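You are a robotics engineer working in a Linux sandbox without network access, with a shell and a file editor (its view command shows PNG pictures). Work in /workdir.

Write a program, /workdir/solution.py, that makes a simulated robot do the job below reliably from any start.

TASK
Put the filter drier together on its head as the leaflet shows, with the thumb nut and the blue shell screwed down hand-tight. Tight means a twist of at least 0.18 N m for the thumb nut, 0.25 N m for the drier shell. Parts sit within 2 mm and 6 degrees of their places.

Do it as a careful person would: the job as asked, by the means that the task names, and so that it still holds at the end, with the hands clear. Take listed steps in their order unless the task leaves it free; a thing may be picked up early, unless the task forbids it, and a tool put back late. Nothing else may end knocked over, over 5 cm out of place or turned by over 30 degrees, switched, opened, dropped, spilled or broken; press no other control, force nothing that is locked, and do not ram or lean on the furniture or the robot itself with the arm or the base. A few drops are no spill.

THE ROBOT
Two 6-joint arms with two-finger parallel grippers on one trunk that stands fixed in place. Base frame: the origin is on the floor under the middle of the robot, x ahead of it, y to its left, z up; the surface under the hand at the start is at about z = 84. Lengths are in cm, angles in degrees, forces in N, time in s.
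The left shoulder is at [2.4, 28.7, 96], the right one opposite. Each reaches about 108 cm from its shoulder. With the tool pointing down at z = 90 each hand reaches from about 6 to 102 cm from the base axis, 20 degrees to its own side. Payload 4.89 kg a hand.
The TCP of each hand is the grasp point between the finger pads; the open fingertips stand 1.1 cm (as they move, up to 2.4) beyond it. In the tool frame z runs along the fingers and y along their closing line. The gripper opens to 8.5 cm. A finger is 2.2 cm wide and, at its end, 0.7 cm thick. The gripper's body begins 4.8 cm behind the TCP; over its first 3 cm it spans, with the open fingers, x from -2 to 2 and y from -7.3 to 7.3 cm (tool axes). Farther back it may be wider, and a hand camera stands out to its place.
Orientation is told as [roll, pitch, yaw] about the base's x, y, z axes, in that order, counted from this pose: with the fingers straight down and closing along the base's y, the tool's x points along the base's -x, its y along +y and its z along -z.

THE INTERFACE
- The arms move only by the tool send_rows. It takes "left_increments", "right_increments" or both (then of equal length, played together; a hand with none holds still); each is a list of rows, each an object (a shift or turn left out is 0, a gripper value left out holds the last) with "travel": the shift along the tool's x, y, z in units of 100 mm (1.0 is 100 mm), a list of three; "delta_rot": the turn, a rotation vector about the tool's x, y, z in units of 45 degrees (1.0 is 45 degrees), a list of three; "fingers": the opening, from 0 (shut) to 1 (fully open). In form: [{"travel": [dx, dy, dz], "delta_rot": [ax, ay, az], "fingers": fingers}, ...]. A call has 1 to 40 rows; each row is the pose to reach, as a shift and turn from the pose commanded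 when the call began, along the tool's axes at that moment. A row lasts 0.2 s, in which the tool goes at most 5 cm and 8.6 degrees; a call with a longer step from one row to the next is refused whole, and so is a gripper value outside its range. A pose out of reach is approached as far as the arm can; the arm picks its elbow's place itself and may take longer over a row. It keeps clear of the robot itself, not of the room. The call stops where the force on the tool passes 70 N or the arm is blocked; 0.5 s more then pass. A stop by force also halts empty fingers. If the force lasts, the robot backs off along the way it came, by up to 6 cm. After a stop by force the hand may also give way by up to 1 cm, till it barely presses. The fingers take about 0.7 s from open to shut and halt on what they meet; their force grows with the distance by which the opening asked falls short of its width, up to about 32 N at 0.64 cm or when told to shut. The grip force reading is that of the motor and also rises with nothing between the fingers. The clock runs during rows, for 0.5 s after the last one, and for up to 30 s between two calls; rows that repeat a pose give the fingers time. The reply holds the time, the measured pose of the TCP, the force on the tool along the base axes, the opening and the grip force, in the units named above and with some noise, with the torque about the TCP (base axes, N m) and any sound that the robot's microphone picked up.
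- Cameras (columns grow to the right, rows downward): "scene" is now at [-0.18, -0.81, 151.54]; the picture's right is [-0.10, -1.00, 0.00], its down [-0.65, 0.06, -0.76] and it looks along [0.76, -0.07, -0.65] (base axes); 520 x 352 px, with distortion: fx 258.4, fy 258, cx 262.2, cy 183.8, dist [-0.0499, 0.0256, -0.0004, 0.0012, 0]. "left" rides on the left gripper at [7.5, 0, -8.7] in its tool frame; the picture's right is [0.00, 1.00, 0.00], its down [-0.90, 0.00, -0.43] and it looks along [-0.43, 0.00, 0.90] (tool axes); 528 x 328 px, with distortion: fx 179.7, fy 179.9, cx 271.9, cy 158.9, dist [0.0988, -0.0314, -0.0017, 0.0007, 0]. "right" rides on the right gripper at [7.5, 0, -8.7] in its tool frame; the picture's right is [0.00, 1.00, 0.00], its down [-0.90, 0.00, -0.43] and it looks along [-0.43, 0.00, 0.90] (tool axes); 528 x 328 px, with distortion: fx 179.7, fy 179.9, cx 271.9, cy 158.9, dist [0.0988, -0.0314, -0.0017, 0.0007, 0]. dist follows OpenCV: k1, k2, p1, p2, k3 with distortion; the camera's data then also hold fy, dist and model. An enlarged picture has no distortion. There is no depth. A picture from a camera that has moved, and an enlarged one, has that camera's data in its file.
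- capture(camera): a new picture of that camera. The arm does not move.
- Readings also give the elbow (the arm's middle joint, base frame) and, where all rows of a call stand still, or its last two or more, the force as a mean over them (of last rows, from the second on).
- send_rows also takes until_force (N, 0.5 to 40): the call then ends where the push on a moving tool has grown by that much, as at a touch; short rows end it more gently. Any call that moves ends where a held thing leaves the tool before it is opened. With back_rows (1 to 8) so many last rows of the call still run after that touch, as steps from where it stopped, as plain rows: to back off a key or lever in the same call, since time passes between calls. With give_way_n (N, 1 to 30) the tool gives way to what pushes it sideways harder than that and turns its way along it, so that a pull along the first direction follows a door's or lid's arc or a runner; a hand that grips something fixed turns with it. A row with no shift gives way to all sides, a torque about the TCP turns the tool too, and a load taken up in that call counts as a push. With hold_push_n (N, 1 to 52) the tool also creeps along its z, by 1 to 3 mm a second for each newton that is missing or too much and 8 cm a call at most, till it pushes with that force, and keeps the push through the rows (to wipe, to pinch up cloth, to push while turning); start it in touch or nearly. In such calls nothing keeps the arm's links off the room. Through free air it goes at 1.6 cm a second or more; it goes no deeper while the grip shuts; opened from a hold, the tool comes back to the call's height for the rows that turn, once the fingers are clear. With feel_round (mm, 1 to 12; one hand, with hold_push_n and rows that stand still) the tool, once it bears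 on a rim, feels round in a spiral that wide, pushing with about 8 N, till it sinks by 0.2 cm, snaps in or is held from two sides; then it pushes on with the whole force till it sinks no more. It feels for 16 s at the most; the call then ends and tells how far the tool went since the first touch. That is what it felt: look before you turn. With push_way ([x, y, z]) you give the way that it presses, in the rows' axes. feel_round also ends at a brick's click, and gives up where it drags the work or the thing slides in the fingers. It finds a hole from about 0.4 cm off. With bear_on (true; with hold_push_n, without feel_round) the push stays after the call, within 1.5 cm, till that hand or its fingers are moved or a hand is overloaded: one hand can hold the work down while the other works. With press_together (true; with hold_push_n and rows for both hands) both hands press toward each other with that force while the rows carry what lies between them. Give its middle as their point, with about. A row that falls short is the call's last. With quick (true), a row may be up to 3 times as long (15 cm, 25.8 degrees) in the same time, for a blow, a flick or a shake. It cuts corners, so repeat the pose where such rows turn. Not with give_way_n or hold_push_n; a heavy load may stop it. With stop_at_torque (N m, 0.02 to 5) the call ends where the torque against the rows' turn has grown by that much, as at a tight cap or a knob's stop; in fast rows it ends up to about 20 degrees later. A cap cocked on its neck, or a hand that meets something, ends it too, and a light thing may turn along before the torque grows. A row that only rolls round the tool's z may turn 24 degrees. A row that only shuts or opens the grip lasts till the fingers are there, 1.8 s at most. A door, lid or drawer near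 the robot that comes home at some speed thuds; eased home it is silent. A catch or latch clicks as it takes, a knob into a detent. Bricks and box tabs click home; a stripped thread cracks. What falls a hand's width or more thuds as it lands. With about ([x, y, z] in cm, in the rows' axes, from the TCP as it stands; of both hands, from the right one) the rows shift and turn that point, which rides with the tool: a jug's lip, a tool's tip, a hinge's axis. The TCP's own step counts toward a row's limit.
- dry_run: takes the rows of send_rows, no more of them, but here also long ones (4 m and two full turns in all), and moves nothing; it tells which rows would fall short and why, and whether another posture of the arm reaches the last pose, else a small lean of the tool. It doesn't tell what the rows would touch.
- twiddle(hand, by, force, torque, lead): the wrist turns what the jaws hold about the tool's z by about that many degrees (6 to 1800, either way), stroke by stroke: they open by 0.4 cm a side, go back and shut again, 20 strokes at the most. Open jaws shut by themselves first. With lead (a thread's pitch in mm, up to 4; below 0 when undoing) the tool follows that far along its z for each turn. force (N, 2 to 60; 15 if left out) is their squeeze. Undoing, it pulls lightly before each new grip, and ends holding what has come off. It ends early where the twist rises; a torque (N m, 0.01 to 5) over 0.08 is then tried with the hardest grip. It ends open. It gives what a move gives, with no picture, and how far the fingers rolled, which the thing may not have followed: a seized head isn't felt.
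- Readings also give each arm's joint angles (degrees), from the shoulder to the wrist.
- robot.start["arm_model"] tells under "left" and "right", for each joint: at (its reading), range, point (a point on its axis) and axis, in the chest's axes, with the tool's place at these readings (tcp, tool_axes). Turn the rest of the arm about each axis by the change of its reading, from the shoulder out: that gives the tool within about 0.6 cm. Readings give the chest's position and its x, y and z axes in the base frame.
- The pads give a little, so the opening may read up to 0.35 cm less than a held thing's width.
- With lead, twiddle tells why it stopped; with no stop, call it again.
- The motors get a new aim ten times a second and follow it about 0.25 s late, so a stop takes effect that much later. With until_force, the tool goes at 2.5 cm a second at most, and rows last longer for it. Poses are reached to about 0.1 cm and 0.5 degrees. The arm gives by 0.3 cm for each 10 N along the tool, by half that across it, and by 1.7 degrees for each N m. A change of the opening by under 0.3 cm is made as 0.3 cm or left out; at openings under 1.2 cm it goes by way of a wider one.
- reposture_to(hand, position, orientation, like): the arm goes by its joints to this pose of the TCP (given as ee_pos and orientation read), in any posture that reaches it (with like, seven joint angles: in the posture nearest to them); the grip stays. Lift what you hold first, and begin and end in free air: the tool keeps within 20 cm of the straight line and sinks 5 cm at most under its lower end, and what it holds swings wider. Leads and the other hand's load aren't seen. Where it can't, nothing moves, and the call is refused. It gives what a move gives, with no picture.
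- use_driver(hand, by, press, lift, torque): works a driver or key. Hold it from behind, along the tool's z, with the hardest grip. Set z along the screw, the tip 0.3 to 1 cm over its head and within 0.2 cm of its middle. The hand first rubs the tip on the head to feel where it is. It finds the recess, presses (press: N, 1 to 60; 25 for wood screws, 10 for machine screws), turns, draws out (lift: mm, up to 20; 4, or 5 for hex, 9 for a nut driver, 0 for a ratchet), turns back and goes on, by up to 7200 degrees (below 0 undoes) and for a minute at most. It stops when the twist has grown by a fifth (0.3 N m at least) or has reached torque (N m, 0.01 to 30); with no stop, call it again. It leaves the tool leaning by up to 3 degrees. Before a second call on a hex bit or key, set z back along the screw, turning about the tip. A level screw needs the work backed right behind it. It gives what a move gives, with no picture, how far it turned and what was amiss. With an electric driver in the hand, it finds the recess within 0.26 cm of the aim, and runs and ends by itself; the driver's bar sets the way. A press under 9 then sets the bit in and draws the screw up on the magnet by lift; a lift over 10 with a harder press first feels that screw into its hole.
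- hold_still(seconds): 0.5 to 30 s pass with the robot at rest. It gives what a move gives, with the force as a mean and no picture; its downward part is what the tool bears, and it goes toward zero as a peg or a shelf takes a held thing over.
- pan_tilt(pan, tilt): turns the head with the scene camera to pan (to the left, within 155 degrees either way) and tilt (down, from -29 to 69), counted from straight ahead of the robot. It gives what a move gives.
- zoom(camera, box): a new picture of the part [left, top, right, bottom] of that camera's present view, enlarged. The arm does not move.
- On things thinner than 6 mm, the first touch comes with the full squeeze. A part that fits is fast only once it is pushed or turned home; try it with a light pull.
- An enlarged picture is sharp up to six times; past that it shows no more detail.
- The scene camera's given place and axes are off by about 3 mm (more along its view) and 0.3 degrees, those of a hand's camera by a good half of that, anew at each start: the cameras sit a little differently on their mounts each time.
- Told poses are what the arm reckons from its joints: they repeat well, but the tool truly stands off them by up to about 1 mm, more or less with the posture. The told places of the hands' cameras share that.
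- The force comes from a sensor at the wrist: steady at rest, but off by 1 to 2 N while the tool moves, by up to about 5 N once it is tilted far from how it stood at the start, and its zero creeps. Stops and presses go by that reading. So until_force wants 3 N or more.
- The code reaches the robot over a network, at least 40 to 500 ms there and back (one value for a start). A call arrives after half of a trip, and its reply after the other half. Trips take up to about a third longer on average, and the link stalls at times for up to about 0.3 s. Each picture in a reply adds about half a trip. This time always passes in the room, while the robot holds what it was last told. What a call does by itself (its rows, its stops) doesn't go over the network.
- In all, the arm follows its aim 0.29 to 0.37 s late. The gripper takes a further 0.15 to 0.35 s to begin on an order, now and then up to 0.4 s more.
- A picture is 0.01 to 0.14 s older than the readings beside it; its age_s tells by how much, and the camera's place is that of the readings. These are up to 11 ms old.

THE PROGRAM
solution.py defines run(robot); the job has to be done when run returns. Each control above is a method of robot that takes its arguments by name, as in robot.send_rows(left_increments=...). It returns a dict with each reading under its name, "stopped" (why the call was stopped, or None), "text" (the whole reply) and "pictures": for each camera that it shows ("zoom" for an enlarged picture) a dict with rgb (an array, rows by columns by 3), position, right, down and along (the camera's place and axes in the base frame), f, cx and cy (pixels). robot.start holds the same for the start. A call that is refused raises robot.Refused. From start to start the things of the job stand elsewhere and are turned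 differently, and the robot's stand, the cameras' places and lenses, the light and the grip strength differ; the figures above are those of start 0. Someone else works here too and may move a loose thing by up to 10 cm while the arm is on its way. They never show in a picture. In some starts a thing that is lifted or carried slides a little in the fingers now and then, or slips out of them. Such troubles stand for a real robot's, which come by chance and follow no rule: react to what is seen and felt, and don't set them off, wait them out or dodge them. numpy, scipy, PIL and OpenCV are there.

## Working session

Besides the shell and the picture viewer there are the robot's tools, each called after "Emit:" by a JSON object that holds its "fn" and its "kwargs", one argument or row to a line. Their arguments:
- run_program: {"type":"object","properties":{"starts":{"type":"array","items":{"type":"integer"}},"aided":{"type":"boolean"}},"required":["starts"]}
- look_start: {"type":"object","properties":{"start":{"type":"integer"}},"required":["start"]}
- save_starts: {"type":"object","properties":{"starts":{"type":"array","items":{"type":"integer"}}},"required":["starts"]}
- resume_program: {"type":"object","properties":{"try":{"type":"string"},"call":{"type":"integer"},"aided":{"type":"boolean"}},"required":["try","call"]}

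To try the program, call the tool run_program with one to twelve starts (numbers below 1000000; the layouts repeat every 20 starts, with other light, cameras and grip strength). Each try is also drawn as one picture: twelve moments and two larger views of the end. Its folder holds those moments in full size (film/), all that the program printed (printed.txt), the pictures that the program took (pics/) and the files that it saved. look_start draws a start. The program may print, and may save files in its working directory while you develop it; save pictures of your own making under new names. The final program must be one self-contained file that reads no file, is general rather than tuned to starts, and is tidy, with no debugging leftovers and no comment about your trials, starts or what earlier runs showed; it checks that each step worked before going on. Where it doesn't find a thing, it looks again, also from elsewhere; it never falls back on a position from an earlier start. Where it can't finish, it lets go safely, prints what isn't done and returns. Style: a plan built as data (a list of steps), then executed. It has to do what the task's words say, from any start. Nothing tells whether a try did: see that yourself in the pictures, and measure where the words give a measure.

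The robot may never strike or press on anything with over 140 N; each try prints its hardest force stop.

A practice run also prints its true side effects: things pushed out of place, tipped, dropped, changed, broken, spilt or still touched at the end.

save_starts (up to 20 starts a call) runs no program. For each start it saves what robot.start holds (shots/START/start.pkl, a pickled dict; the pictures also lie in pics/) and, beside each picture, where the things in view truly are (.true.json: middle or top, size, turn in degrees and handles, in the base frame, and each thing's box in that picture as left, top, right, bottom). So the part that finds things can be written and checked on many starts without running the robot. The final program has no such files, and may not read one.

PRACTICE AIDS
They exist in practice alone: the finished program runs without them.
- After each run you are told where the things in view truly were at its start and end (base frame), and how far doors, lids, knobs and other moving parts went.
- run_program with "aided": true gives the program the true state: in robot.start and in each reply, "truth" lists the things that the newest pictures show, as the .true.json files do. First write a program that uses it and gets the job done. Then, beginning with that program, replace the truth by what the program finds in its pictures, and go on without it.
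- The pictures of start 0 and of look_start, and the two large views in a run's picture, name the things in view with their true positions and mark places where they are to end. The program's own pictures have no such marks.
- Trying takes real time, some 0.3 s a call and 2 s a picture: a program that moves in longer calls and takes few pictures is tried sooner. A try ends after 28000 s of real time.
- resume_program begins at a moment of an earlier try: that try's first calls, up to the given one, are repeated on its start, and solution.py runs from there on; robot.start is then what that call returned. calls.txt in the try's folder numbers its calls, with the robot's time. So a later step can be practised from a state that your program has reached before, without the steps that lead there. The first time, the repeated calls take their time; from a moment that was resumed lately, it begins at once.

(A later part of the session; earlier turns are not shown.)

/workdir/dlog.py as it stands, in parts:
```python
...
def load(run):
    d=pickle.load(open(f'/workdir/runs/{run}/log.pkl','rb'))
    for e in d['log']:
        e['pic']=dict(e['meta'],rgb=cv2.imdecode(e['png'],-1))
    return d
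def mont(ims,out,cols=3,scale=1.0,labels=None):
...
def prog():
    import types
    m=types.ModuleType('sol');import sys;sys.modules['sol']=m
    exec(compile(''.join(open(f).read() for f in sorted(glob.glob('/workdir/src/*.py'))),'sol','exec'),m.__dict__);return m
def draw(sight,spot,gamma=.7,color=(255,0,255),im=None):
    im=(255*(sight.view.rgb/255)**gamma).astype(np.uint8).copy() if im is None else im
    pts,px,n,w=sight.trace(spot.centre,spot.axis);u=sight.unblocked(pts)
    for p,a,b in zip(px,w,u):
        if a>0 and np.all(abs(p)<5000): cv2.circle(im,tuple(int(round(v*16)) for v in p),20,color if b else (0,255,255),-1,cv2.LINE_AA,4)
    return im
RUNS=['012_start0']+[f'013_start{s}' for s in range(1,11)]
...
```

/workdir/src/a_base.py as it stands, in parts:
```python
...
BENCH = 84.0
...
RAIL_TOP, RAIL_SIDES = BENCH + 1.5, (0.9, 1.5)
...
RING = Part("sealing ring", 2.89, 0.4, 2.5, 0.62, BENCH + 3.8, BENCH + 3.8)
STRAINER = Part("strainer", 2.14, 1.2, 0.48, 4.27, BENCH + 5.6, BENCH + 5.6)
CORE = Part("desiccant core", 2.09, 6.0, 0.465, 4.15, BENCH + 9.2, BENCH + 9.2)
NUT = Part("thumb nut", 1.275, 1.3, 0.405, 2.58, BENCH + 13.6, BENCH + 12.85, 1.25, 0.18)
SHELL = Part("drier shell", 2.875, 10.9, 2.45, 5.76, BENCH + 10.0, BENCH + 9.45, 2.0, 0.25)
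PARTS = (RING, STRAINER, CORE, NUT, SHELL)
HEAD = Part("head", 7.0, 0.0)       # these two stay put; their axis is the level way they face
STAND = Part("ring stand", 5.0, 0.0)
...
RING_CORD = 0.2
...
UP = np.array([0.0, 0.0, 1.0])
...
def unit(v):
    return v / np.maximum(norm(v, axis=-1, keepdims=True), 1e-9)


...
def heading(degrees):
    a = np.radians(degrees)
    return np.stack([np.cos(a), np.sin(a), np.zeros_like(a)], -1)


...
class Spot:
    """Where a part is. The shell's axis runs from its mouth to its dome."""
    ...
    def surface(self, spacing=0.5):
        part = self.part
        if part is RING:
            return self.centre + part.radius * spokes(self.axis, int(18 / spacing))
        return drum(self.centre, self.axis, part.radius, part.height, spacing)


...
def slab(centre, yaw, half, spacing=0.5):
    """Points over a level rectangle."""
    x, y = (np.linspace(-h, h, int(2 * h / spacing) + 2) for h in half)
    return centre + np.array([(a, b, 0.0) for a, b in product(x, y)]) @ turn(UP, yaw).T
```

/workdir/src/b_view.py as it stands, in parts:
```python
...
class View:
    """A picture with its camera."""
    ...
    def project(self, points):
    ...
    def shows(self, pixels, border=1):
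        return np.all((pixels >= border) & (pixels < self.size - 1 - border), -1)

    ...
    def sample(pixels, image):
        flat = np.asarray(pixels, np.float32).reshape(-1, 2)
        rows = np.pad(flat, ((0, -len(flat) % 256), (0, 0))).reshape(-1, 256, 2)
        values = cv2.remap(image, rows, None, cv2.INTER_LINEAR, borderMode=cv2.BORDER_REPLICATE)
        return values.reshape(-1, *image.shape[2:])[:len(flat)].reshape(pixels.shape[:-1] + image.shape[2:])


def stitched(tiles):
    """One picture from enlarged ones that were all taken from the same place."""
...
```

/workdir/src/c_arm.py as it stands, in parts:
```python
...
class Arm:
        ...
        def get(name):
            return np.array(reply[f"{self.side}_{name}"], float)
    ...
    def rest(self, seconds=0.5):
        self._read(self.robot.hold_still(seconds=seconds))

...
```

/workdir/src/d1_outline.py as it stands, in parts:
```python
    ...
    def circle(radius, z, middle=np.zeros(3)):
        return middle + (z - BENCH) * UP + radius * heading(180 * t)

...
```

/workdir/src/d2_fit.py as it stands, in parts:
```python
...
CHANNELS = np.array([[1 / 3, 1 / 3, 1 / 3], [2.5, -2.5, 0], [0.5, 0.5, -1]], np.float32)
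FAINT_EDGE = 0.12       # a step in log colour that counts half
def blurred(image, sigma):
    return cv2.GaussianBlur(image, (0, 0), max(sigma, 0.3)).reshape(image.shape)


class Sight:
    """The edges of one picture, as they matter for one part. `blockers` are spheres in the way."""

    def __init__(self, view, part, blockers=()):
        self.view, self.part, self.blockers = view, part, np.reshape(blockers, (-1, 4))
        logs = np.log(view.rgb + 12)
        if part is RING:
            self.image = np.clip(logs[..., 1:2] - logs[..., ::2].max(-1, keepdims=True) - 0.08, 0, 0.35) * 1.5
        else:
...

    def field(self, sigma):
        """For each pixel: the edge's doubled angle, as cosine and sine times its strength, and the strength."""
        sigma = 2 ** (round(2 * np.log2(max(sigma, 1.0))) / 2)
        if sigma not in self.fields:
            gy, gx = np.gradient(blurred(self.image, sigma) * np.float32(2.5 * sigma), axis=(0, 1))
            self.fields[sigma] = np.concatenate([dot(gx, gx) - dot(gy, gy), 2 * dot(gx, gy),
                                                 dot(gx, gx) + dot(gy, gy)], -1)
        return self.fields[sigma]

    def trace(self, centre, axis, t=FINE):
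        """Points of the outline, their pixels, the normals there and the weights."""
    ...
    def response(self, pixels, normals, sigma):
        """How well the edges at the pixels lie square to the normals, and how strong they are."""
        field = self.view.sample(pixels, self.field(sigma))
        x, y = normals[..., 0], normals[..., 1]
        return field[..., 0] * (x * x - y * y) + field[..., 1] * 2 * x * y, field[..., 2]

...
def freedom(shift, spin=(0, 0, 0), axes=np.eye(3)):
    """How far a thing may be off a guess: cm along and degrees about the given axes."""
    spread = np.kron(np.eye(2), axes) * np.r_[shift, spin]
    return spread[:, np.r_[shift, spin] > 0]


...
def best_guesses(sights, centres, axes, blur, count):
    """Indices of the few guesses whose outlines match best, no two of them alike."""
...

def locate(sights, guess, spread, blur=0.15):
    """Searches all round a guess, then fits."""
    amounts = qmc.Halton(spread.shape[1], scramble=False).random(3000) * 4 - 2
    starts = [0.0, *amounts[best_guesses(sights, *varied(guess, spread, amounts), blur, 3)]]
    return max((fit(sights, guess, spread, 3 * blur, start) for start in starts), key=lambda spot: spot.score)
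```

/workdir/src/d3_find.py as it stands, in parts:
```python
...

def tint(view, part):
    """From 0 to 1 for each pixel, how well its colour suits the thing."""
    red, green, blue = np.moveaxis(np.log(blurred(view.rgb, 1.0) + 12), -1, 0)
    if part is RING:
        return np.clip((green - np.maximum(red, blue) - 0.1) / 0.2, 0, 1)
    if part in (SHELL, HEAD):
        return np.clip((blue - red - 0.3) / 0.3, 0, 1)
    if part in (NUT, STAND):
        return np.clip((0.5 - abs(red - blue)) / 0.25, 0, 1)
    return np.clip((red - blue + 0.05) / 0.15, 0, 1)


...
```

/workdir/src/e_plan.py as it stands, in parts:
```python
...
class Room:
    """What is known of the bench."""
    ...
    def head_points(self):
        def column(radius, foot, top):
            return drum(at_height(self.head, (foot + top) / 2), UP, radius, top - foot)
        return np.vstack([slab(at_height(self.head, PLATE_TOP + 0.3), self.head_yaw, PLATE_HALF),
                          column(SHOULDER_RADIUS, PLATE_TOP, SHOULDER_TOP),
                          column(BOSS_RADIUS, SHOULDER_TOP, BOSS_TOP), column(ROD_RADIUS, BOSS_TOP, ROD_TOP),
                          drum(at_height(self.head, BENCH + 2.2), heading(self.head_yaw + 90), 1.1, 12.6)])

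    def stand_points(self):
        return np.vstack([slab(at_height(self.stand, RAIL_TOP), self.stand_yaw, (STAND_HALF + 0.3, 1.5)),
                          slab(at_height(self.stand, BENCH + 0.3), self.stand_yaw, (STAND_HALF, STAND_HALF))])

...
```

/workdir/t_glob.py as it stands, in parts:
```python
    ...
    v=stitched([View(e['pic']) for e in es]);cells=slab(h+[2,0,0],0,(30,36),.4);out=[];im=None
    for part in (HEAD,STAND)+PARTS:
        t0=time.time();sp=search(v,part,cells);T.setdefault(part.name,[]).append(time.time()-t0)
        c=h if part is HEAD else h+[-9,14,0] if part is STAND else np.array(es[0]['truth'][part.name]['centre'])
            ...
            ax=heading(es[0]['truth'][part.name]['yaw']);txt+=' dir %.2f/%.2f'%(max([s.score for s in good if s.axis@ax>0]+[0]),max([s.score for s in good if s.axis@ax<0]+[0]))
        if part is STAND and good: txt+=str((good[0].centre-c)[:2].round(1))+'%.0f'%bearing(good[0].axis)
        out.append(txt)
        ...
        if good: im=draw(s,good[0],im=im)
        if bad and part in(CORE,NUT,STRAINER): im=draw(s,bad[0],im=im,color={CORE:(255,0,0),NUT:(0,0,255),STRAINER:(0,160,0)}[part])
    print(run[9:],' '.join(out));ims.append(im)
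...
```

View /workdir/v/a.png

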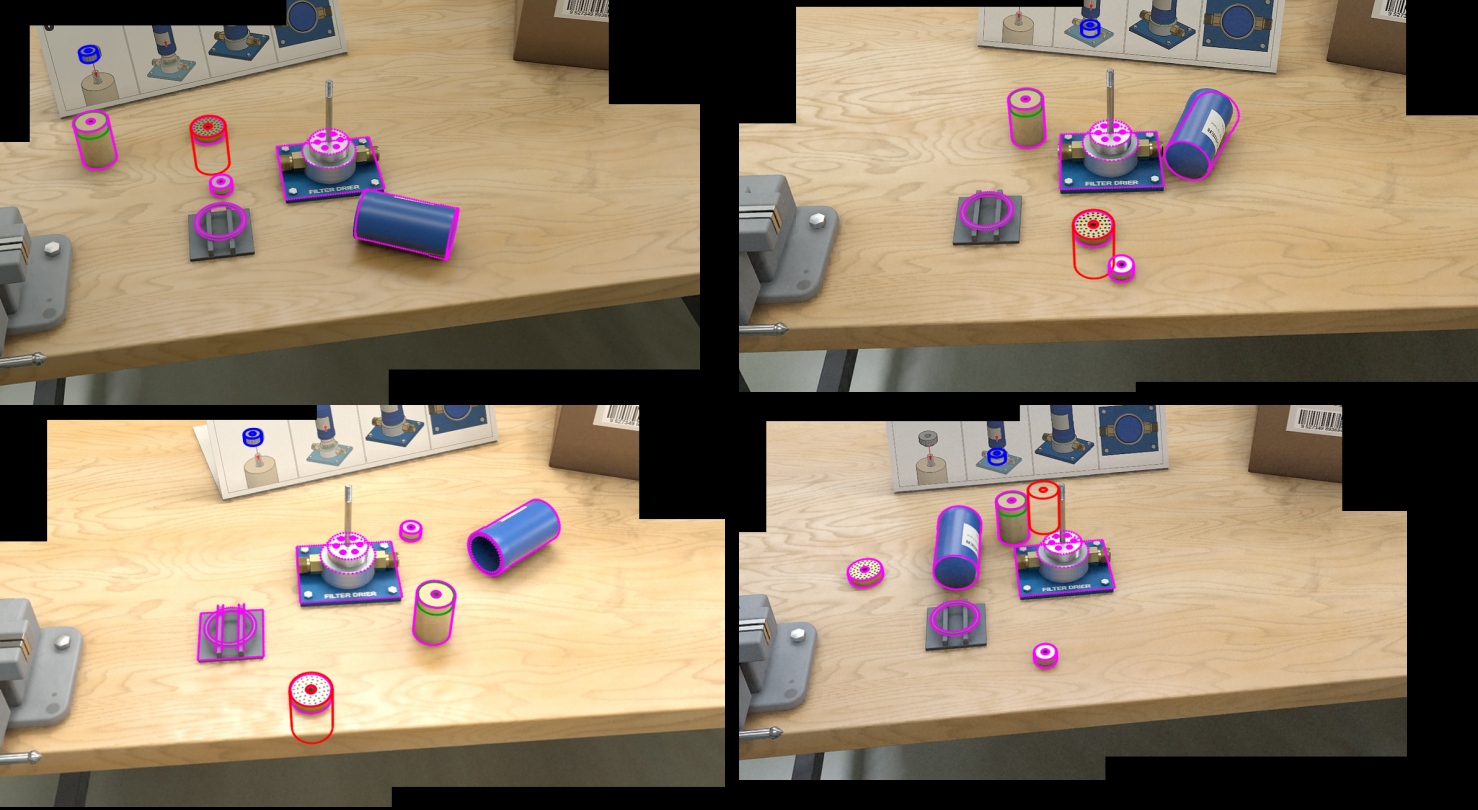

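```bash
cd /workdir && python3 - <<'E'
s=open('/workdir/src/d3_find.py').read()
a=s.index('def tint(')
s=s[:a]+'''def disc(radius):
    return cv2.getStructuringElement(cv2.MORPH_ELLIPSE, (2 * int(radius) + 1,) * 2)


def suits(view, part):
    """Where a picture's colour does not speak against the thing."""
    red, green, blue = np.moveaxis(np.log(blurred(view.rgb, 1.0) + 12), -1, 0)
    if part is RING:
        return green - np.maximum(red, blue) > 0.2
    if part in (SHELL, HEAD):
        return blue - red > 0.45
    if part is STAND:
        return (abs(red - blue) < 0.45) & (green < np.median(green) - 0.3)
    return red - blue > -0.3


def resting_ways(part, fallen):
    """(height of the middle, axis) for the ways in which a thing may rest."""
    if part in (HEAD, STAND):
        return [(BENCH, axis) for axis in heading(np.arange(-90, 90, 15))]
    if part is RING:
        return [(BENCH + RING_CORD if fallen else RAIL_TOP + RING_CORD, UP)]
    if (part is SHELL) == fallen:
        return [(BENCH + part.height / 2, UP)]
    return [(BENCH + part.radius, axis) for axis in heading(np.arange(0, 360 if part is SHELL else 180, 15))]


def on_bench(spot, shift, spin=8):
    """The freedom of a thing that rests as the spot says."""
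    return freedom((shift, shift, 0.03), (0, 0, spin * spot.lying))


def search(view, part, cells, fallen=False, count=6):
    """Fits of a thing's outline at the most promising of the places on the bench."""
    sight = Sight(view, part)
    reach = {RING: 2.9, HEAD: 5.0, SHELL: 1.8, STAND: 0.6}.get(part, 0.1) * view.scale(cells.mean(0))
    likely = cv2.dilate(suits(view, part).astype(np.float32), disc(reach))
    centres, axes = [], []
    for z, axis in resting_ways(part, fallen):
        places = cells + (z - BENCH) * UP
        pixels = view.project(places)
        centres.append(places[view.shows(pixels) & (view.sample(pixels, likely) > 0.5)])
        axes.append(np.broadcast_to(axis, centres[-1].shape))
    centres, axes = np.vstack(centres), np.vstack(axes)
    guesses = [Spot(part, centres[k], axes[k]) for k in best_guesses([sight], centres, axes, 0.2, count)]
    return [fit([sight], guess, on_bench(guess, 0.5)) for guess in guesses]


def opens_toward(view, shell):
    """Whether the end of the shell that faces the camera shows the mouth's inner rim and dark inside."""
    near = shell.axis * np.sign(shell.axis @ (view.place - shell.centre))
    sight = Sight(view, SHELL)
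    shell = fit([sight], Spot(SHELL, shell.centre, -near), freedom((0.4, 0.4, 0.2), (1, 1, 2)))
    _, pixels, normals, _ = sight.trace(shell.centre, shell.axis)
    aligned, strength = sight.response(pixels[-len(FINE):], normals[-len(FINE):], 1.0)
    return np.mean(aligned / (strength + FAINT_EDGE ** 2))


def find_clutter(view, head, kit):
    """Points through all that may stand on the bench besides the kit (a list of point sets)."""
    logs = np.log(blurred(view.rgb, 0.7) + 12)
    scale, near = view.scale(head), view.project(slab(head, 0, (18, 24), 1.0))
    warm, light = logs[..., 0] - logs[..., 2], logs.mean(-1)
    dark = light < np.median(view.sample(near, light)) - 0.5
    wood = ~dark & (warm > 0.6 * np.median(view.sample(near, warm)))
    known = np.zeros(wood.shape, np.uint8)
    for points in kit:
        cv2.fillConvexPoly(known, cv2.convexHull(view.project(points).astype(np.int32)), 1)
    known = cv2.dilate(known, disc(1.3 * scale)) > 0
    marked = (dark | (Sight(view, HEAD).field(1.0)[..., 2] > 0.1)) & ~known
    other = ~wood & ~known & (cv2.dilate(marked.astype(np.uint8), disc(3.5 * scale)) > 0)
    other = cv2.morphologyEx(other.astype(np.float32), cv2.MORPH_OPEN, disc(1))
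    other = cv2.morphologyEx(other, cv2.MORPH_CLOSE, disc(2.5 * scale))

    cells = slab(head + [8, 0, 0], 0, (42, 66), 1.5)
    pixels = view.project(cells)
    bare = cv2.erode(wood.astype(np.float32), disc(1.5 * scale))
    top = cv2.convexHull(cells[view.shows(pixels) & (view.sample(pixels, bare) > 0.5), :2].astype(np.float32))
    cells = cells[[cv2.pointPolygonTest(top, cell, False) >= 0 for cell in cells[:, :2].tolist()]]
    columns = cells[:, None] + np.arange(0.5, 31, 1.5)[:, None] * UP
    return columns[np.logical_and.accumulate(view.sample(view.project(columns), other) > 0.5, axis=1)]
'''
open('/workdir/src/d3_find.py','w').write(s)
s=open('/workdir/t_glob.py').read()
s=s.replace("sp=search(v,part,cells);","sp=sorted(search(v,part,cells),key=lambda s:-s.score);").replace("(HEAD,STAND)+PARTS","(STAND,SHELL)")
s=s.replace("        if part is STAND and good","""            near=ax@unit(v.place-c);txt+=' mouth angle %.0f rim '%np.degrees(np.arcsin(-near))
            for b in (2.45,2.5,2.55,2.6,2.65): object.__setattr__(SHELL,'bore',b);txt+=' %.2f'%opens_toward(v,good[0])
            object.__setattr__(SHELL,'bore',2.55)
        if part is STAND and good""")
open('/workdir/t_glob.py','w').write(s)
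E
python3 t_glob.py
cat > t_mask.py <<'E'
from dlog import *
S=prog();globals().update({k:v for k,v in vars(S).items() if not k.startswith('__')})
ims=[]
for run in RUNS[:]:
    d=load(run);h=d['head']
    e=[e for e in d['log'] if e['tag']=='survey' and e['kind']=='capture'][0];v=View(e['pic'])
    r=Room();r.head=h;r.stand=h+[-9,14,0]
    kit=[r.head_points(),r.stand_points()]+[Spot(p,np.array(e['truth'][p.name]['centre']),heading(e['truth'][p.name]['yaw']) if p is SHELL else UP).surface() for p in PARTS]
    c=find_clutter(v,h,kit)
    im=np.zeros((260,360,3));f=lambda p:(int(180-(p[1]-h[1])*2.7),int(160-(p[0]-h[0])*2.7))
    for p in c: cv2.circle(im,f(p),2,(80+(p[2]-84)*6,(p[2]-84)*8,60),-1)
    for k in kit:
        for p in k[::5]: cv2.circle(im,f(p),1,(90,160,255),-1)
    ims.append(im)
mont(ims,'a.png',4,1.)
E
python3 t_mask.py
```

```text
0 stand -1.00/0.48 shell 0.72/0.00 dir 0.64/0.72 mouth angle -7 rim  0.69 0.67 0.66 0.65 0.64
1 stand 0.63/0.38[0.1 0.4]0 shell 0.73/0.51 dir 0.73/0.70 mouth angle -23 rim  0.47 0.53 0.65 0.64 0.63
2 stand 0.63/0.37[-0.7 -0.3]-0 shell 0.89/0.51 dir 0.89/0.76 mouth angle 13 rim  0.91 0.86 0.83 0.83 0.83
3 stand 0.53/0.40[ 0.4 -0.6]-0 shell 0.59/0.70 dir 0.59/0.57 mouth angle -49 rim  0.41 0.49 0.54 0.58 0.72
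4 stand -1.00/0.44 shell 0.74/0.61 dir 0.74/0.66 mouth angle -36 rim  0.57 0.60 0.64 0.74 0.64
5 stand 0.63/0.40[0.2 0.1]0 shell 0.92/0.61 dir 0.92/0.88 mouth angle 26 rim  0.96 0.97 0.96 0.96 0.95
6 stand 0.60/0.39[0.2 0.1]-0 shell 0.93/0.45 dir 0.93/0.87 mouth angle 39 rim  0.94 0.95 0.96 0.95 0.94
7 stand -1.00/0.36 shell 0.79/0.00 dir 0.78/0.79 mouth angle -4 rim  0.75 0.71 0.67 0.63 0.59
8 stand -1.00/0.52 shell 0.76/0.59 dir 0.76/0.63 mouth angle -51 rim  0.54 0.62 0.60 0.62 0.59
9 stand 0.61/0.38[-0.3 -0.2]-0 shell 0.92/0.59 dir 0.92/0.84 mouth angle 35 rim  0.92 0.94 0.93 0.92 0.91
10 stand 0.58/0.41[ 0.  -0.2]-1 shell 0.68/0.50 dir 0.68/0.57 mouth angle -37 rim  0.43 0.54 0.64 0.54 0.49
{'ring stand': np.float64(2.14), 'drier shell': np.float64(2.63)}
```

View /workdir/v/a.png

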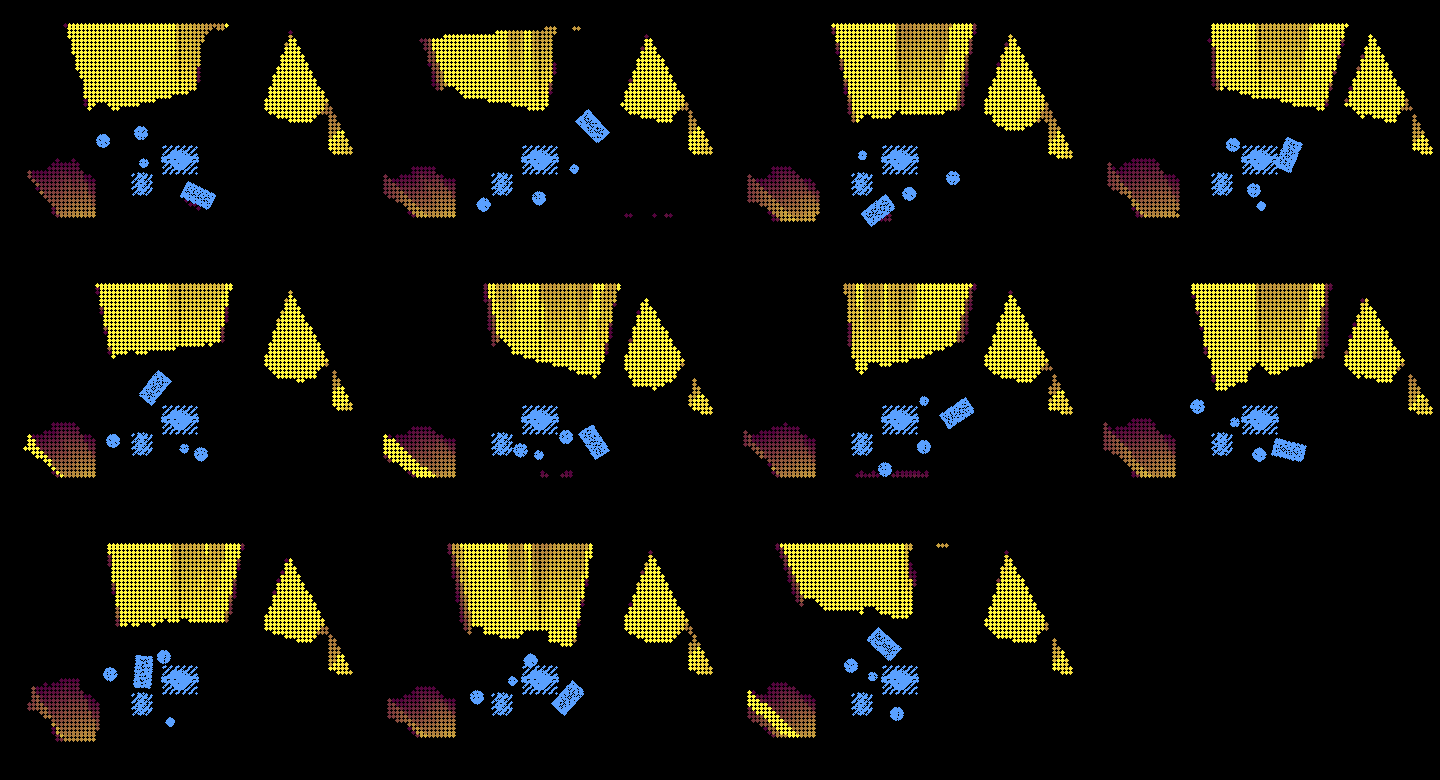

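```bash
cd /workdir && cat > t_crop.py <<'E'
from dlog import *
S=prog();globals().update({k:v for k,v in vars(S).items() if not k.startswith('__')})
ims=[];L=[]
def crop(v,c,r):
    p=v.project(c);k=110/(r*v.scale(c));w=copy(v);w.focal=v.focal*k;w.middle=(v.middle-p)*k+[140,110]
    w.rgb=cv2.warpAffine(v.rgb,np.c_[np.eye(2)*k,[140,110]-p*k],(280,220),flags=cv2.INTER_CUBIC).clip(0,255);return w
for i in (3,4,8,10,1,2,5,6,9,7):
    d=load(RUNS[i]);h=d['head']
    es=[e for e in d['log'] if e['tag']=='survey' and e['kind']=='zoom'][:4]
    v=stitched([View(e['pic']) for e in es]);t=es[0]['truth'][SHELL.name];g=Spot(SHELL,np.array(t['centre']),heading(t['yaw']))
    f=fit([Sight(v,SHELL)],g,on_bench(g,.3,2));w=crop(v,g.centre,7.5)
    im=draw(Sight(w,SHELL),f);ims.append((im*.35+(255*(w.rgb/255)**.7)*.65));L.append(f'{i} {f.score:.2f}')
for i in (0,4,7,8,1):
    d=load(RUNS[i]);h=d['head']
    es=[e for e in d['log'] if e['tag']=='survey' and e['kind']=='zoom'][:4]
    v=stitched([View(e['pic']) for e in es]);g=Spot(STAND,h+[-9,14,0],heading(0.))
    f=locate([Sight(v,STAND)],g,on_bench(g,.5,2));w=crop(v,g.centre,4.5)
    ims.append(draw(Sight(w,STAND),f));L.append(f'{i} {f.score:.2f} {(f.centre-g.centre).round(1)}')
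mont(ims,'a.png',5,1.05,L)
E
python3 t_crop.py
```

```text
(no output)
```

View /workdir/v/a.png

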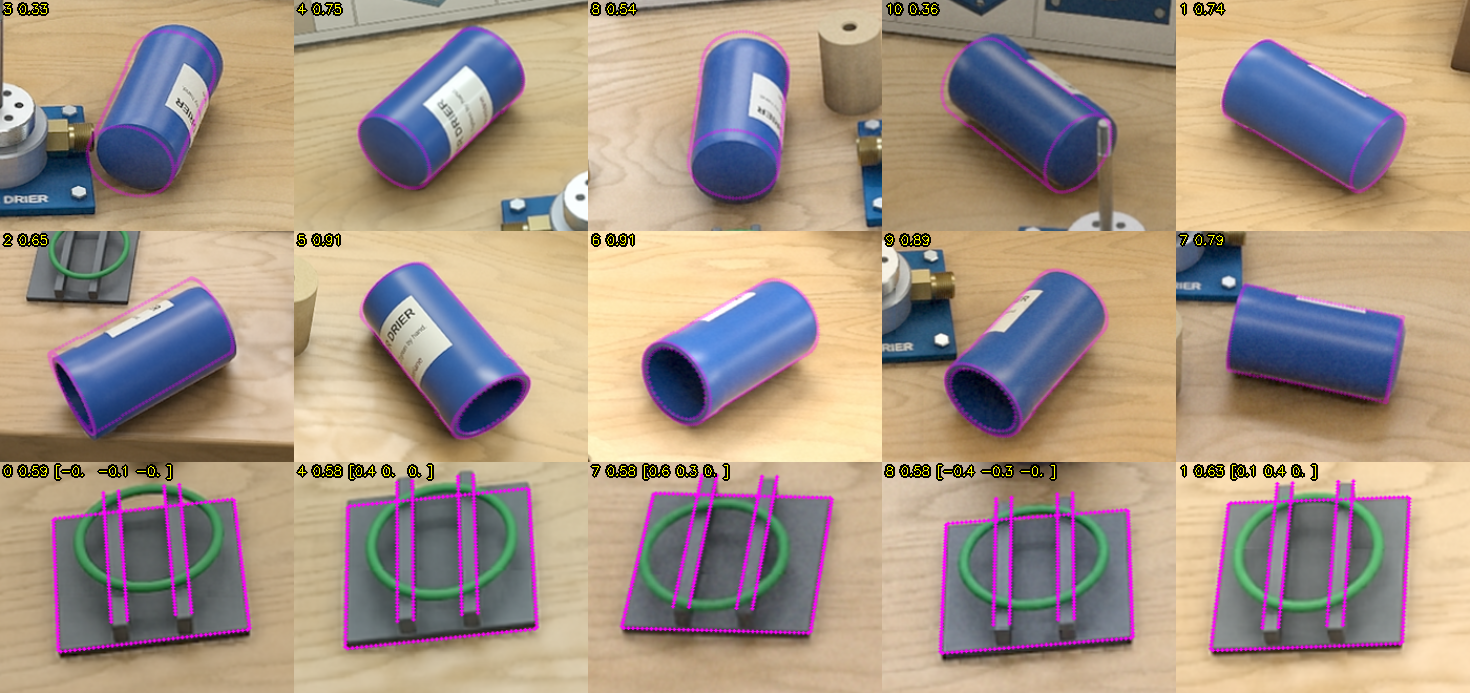

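```bash
cd /workdir && python3 - <<'E'
s=open('/workdir/src/d3_find.py').read()
a=s.index('def search(');b=s.index('def opens_toward')
s=s[:a]+'''def search(view, part, middle, half, fallen=False):
    """Fits of a thing's outline at the most promising places within a rectangle of the bench."""
    sight, ways = Sight(view, part), resting_ways(part, fallen)
    blur = 0.35 if part in (HEAD, STAND, SHELL) else 0.2
    cells = slab(middle, 0, half, 2 * blur)
    reach = {RING: 2.9, HEAD: 5.0, SHELL: 1.8, STAND: 0.6}.get(part, 0.1) * view.scale(middle)
    likely = cv2.dilate(suits(view, part).astype(np.float32), disc(reach))
    centres, axes = [], []
    for z, axis in ways:
        places = cells + (z - BENCH) * UP
        pixels = view.project(places)
        centres.append(places[view.shows(pixels) & (view.sample(pixels, likely) > 0.5)])
        axes.append(np.broadcast_to(axis, centres[-1].shape))
    centres, axes = np.vstack(centres), np.vstack(axes)
    guesses = [Spot(part, centres[k], axes[k]) for k in best_guesses([sight], centres, axes, blur, 10)]
    return [locate([sight], guess, on_bench(guess, 2 * blur, 5), 300) for guess in guesses]


'''+s[b:]
s=s.replace('np.arange(-90, 90, 15)','np.arange(-90, 90, 10)').replace('np.arange(0, 360 if part is SHELL else 180, 15)','np.arange(0, 360 if part is SHELL else 180, 10)')
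open('/workdir/src/d3_find.py','w').write(s)
s=open('/workdir/src/d2_fit.py').read()
s=s.replace('def locate(sights, guess, spread, blur=0.15):','def locate(sights, guess, spread, tries=3000, blur=0.15):').replace('.random(3000)','.random(tries)')
open('/workdir/src/d2_fit.py','w').write(s)
s=open('/workdir/t_glob.py').read()
s=s.replace("search(v,part,cells)","search(v,part,h+[2,0,0],(30,36))").replace("(STAND,SHELL)","(HEAD,STAND,SHELL)").replace("in(CORE,NUT,STRAINER): im=draw(s,bad[0],im=im,color={CORE:(255,0,0),NUT:(0,0,255),STRAINER:(0,160,0)}[part])","in(STAND,SHELL): im=draw(s,bad[0],im=im,color=(255,0,0))")
import re
s=re.sub(r"            for b in \(2.45.*\n.*\n","",s)
open('/workdir/t_glob.py','w').write(s)
E
python3 t_glob.py
```

```text
0 head 0.61/0.34 stand -1.00/0.48 shell 0.75/0.45 dir 0.73/0.75 mouth angle -7 rim 
1 head 0.70/0.35 stand -1.00/0.38 shell 0.72/0.59 dir 0.72/0.67 mouth angle -23 rim 
2 head 0.69/0.36 stand -1.00/0.38 shell 0.90/0.56 dir 0.90/0.86 mouth angle 13 rim 
3 head -1.00/0.34 stand -1.00/0.44 shell 0.75/0.70 dir 0.75/0.65 mouth angle -49 rim 
4 head 0.69/0.34 stand -1.00/0.50 shell 0.74/0.56 dir 0.74/0.65 mouth angle -36 rim 
5 head 0.69/0.35 stand -1.00/0.40 shell 0.91/0.59 dir 0.91/0.88 mouth angle 26 rim 
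6 head 0.66/0.37 stand -1.00/0.39 shell 0.92/0.61 dir 0.92/0.87 mouth angle 39 rim 
7 head 0.62/0.35 stand -1.00/0.39 shell 0.79/0.53 dir 0.78/0.79 mouth angle -4 rim 
8 head 0.66/0.35 stand -1.00/0.53 shell 0.76/0.64 dir 0.76/0.66 mouth angle -51 rim 
9 head 0.69/0.37 stand -1.00/0.38 shell 0.90/0.61 dir 0.90/0.88 mouth angle 35 rim 
10 head 0.69/0.33 stand -1.00/0.43 shell 0.68/0.54 dir 0.68/0.55 mouth angle -37 rim 
{'head': np.float64(3.25), 'ring stand': np.float64(1.71), 'drier shell': np.float64(1.86)}
```

View /workdir/v/a.png

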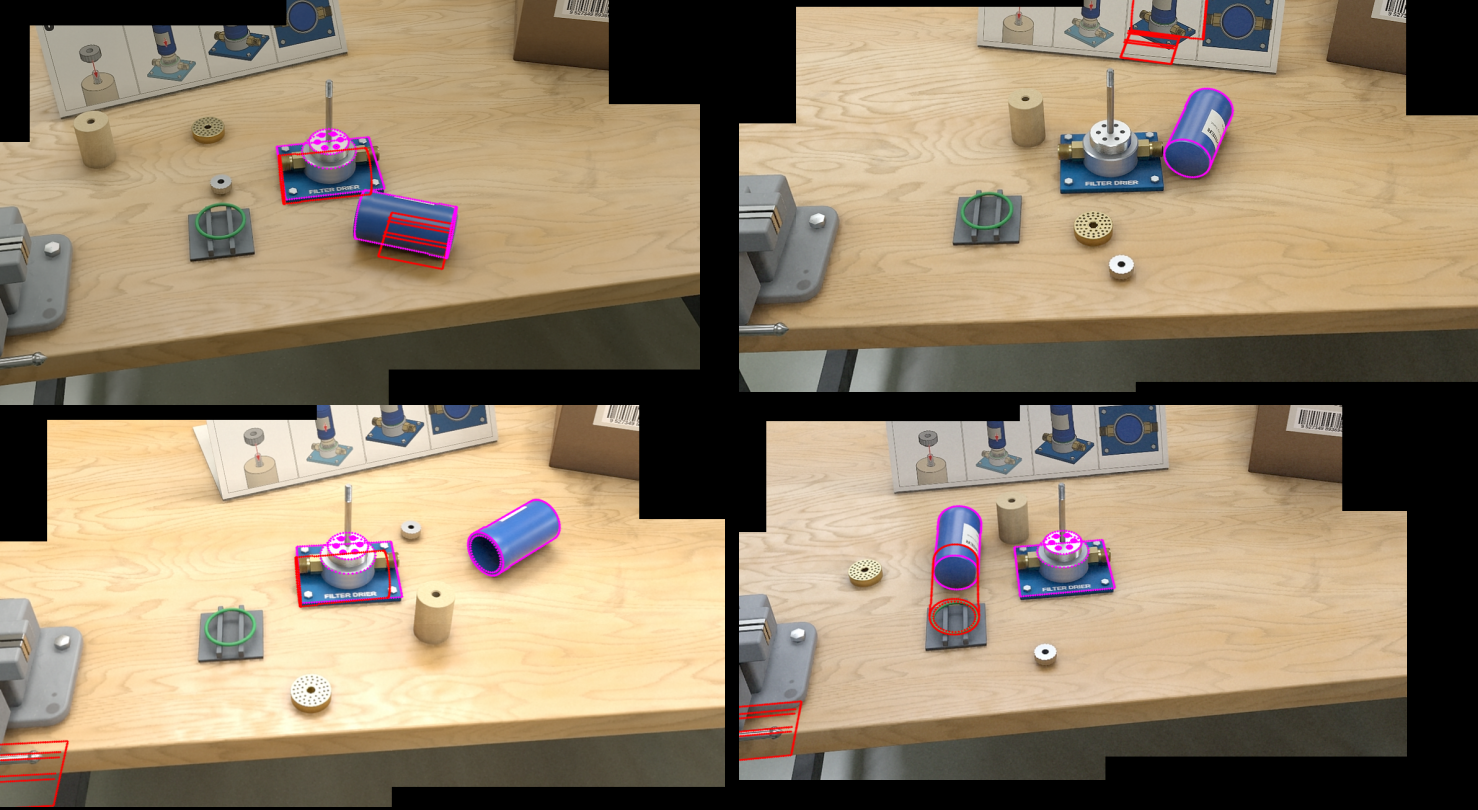

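```bash
cd /workdir && python3 - <<'E'
s=open('/workdir/src/d3_find.py').read()
a=s.index('def suits(');b=s.index('def resting_ways')
s=s[:a]+s[b:]
a=s.index('def search(');b=s.index('def opens_toward')
s=s[:a]+'''def search(view, part, middle, half, fallen=False):
    """Fits of a thing's outline at the most promising places within a rectangle of the bench."""
    big = part in (HEAD, STAND, SHELL)
    sight, rough = Sight(view, part), Sight(view, part, keyed=big)
    blur = 0.35 if big else 0.2
    cells = slab(middle, 0, half, 2 * blur)
    near = cv2.dilate(rough.field(2.0)[..., 2], np.ones((int(2 * part.radius * view.scale(middle)),) * 2))
    centres, axes = [], []
    for z, axis in resting_ways(part, fallen):
        places = cells + (z - BENCH) * UP
        pixels = view.project(places)
        centres.append(places[view.shows(pixels) & (view.sample(pixels, near) > (2 * FAINT_EDGE) ** 2)])
        axes.append(np.broadcast_to(axis, centres[-1].shape))
    centres, axes = np.vstack(centres), np.vstack(axes)
    guesses = [Spot(part, centres[k], axes[k]) for k in best_guesses([rough], centres, axes, blur, 8)]
    return [locate([sight, rough] if big else [sight], guess, on_bench(guess, 2 * blur, 5), 300) for guess in guesses]


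'''+s[b:]
open('/workdir/src/d3_find.py','w').write(s)
s=open('/workdir/src/d2_fit.py').read()
a=s.index('class Sight:');b=s.index('    def field(')
s=s[:a]+'''def colour_key(logs, part):
    """From 0 to 1 for each pixel, how plainly it has the thing's colour."""
    red, green, blue = np.moveaxis(logs, -1, 0)
    if part is RING:
        key = (green - np.maximum(red, blue) - 0.08) / 0.35
    elif part is STAND:
        key = np.minimum(0.6 - abs(red - blue), np.median(green) - green) / 0.3
    else:
        key = (blue - red - 0.25) / 0.4
    return np.clip(key, 0, 1)[..., None]


class Sight:
    """The edges in a picture, or only those of the thing's colour. `blockers` are spheres in the way."""

    def __init__(self, view, part, blockers=(), keyed=False):
        self.view, self.part, self.blockers = view, part, np.reshape(blockers, (-1, 4))
        logs = np.log(view.rgb + 12)
        self.image = 0.5 * colour_key(logs, part) if keyed or part is RING else logs @ CHANNELS.T
        self.fields = {}

'''+s[b:]
open('/workdir/src/d2_fit.py','w').write(s)
s=open('/workdir/t_glob.py').read()
s=s.replace("(HEAD,STAND,SHELL):\n","(HEAD,STAND)+PARTS:\n").replace(";txt+=' mouth angle %.0f rim '%np.degrees(np.arcsin(-near))","")
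open('/workdir/t_glob.py','w').write(s)
E
python3 t_glob.py
```

```text
0 head 0.24/0.21 stand -1.00/0.39 ring 0.90/0.08 strai 0.85/0.65 core 0.77/0.44 nut 0.84/0.59 shell 0.47/0.38 dir 0.47/0.43
1 head 0.44/0.21 stand -1.00/0.23 ring 0.87/0.09 strai 0.92/0.56 core 0.75/0.48 nut 0.86/0.38 shell 0.49/0.44 dir 0.49/0.41
2 head 0.41/0.23 stand -1.00/0.31 ring 0.87/0.09 strai 0.80/0.52 core 0.75/0.45 nut 0.86/0.71 shell 0.65/0.47 dir 0.65/0.61
3 head 0.40/0.28 stand -1.00/0.31 ring 0.89/0.09 strai 0.82/0.52 core 0.78/0.50 nut 0.86/0.42 shell 0.58/0.57 dir 0.58/0.00
4 head 0.44/0.24 stand -1.00/0.40 ring 0.89/0.10 strai 0.89/0.50 core 0.72/0.49 nut 0.84/0.49 shell 0.55/0.48 dir 0.55/0.48
5 head 0.44/0.25 stand -1.00/0.29 ring 0.87/0.08 strai 0.90/0.51 core 0.73/0.47 nut 0.77/0.44 shell 0.70/0.47 dir 0.70/0.69
6 head 0.26/0.18 stand -1.00/0.33 ring 0.89/0.10 strai 0.88/0.52 core 0.70/0.42 nut 0.85/0.54 shell 0.62/0.43 dir 0.62/0.57
7 head 0.39/0.28 stand 0.44/0.27[0.6 0.3]-0 ring 0.88/0.10 strai 0.83/0.59 core 0.78/0.45 nut 0.83/0.54 shell 0.53/0.41 dir 0.53/0.51
8 head 0.39/0.20 stand -1.00/0.42 ring 0.90/0.09 strai 0.80/0.54 core 0.73/0.41 nut 0.86/0.45 shell 0.56/0.49 dir 0.56/0.49
9 head 0.40/0.30 stand 0.50/0.24[-0.1 -0.2]-0 ring 0.82/0.09 strai 0.82/0.64 core 0.74/0.40 nut 0.85/0.61 shell 0.60/0.48 dir 0.60/0.55
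10 head 0.43/0.22 stand -1.00/0.21 ring 0.84/0.09 strai 0.84/0.48 core 0.73/0.44 nut 0.84/0.42 shell 0.44/0.42 dir 0.44/0.38
{'head': np.float64(3.73), 'ring stand': np.float64(3.66), 'sealing ring': np.float64(0.45), 'strainer': np.float64(1.22), 'desiccant core': np.float64(1.33), 'thumb nut': np.float64(1.2), 'drier shell': np.float64(2.81)}
```

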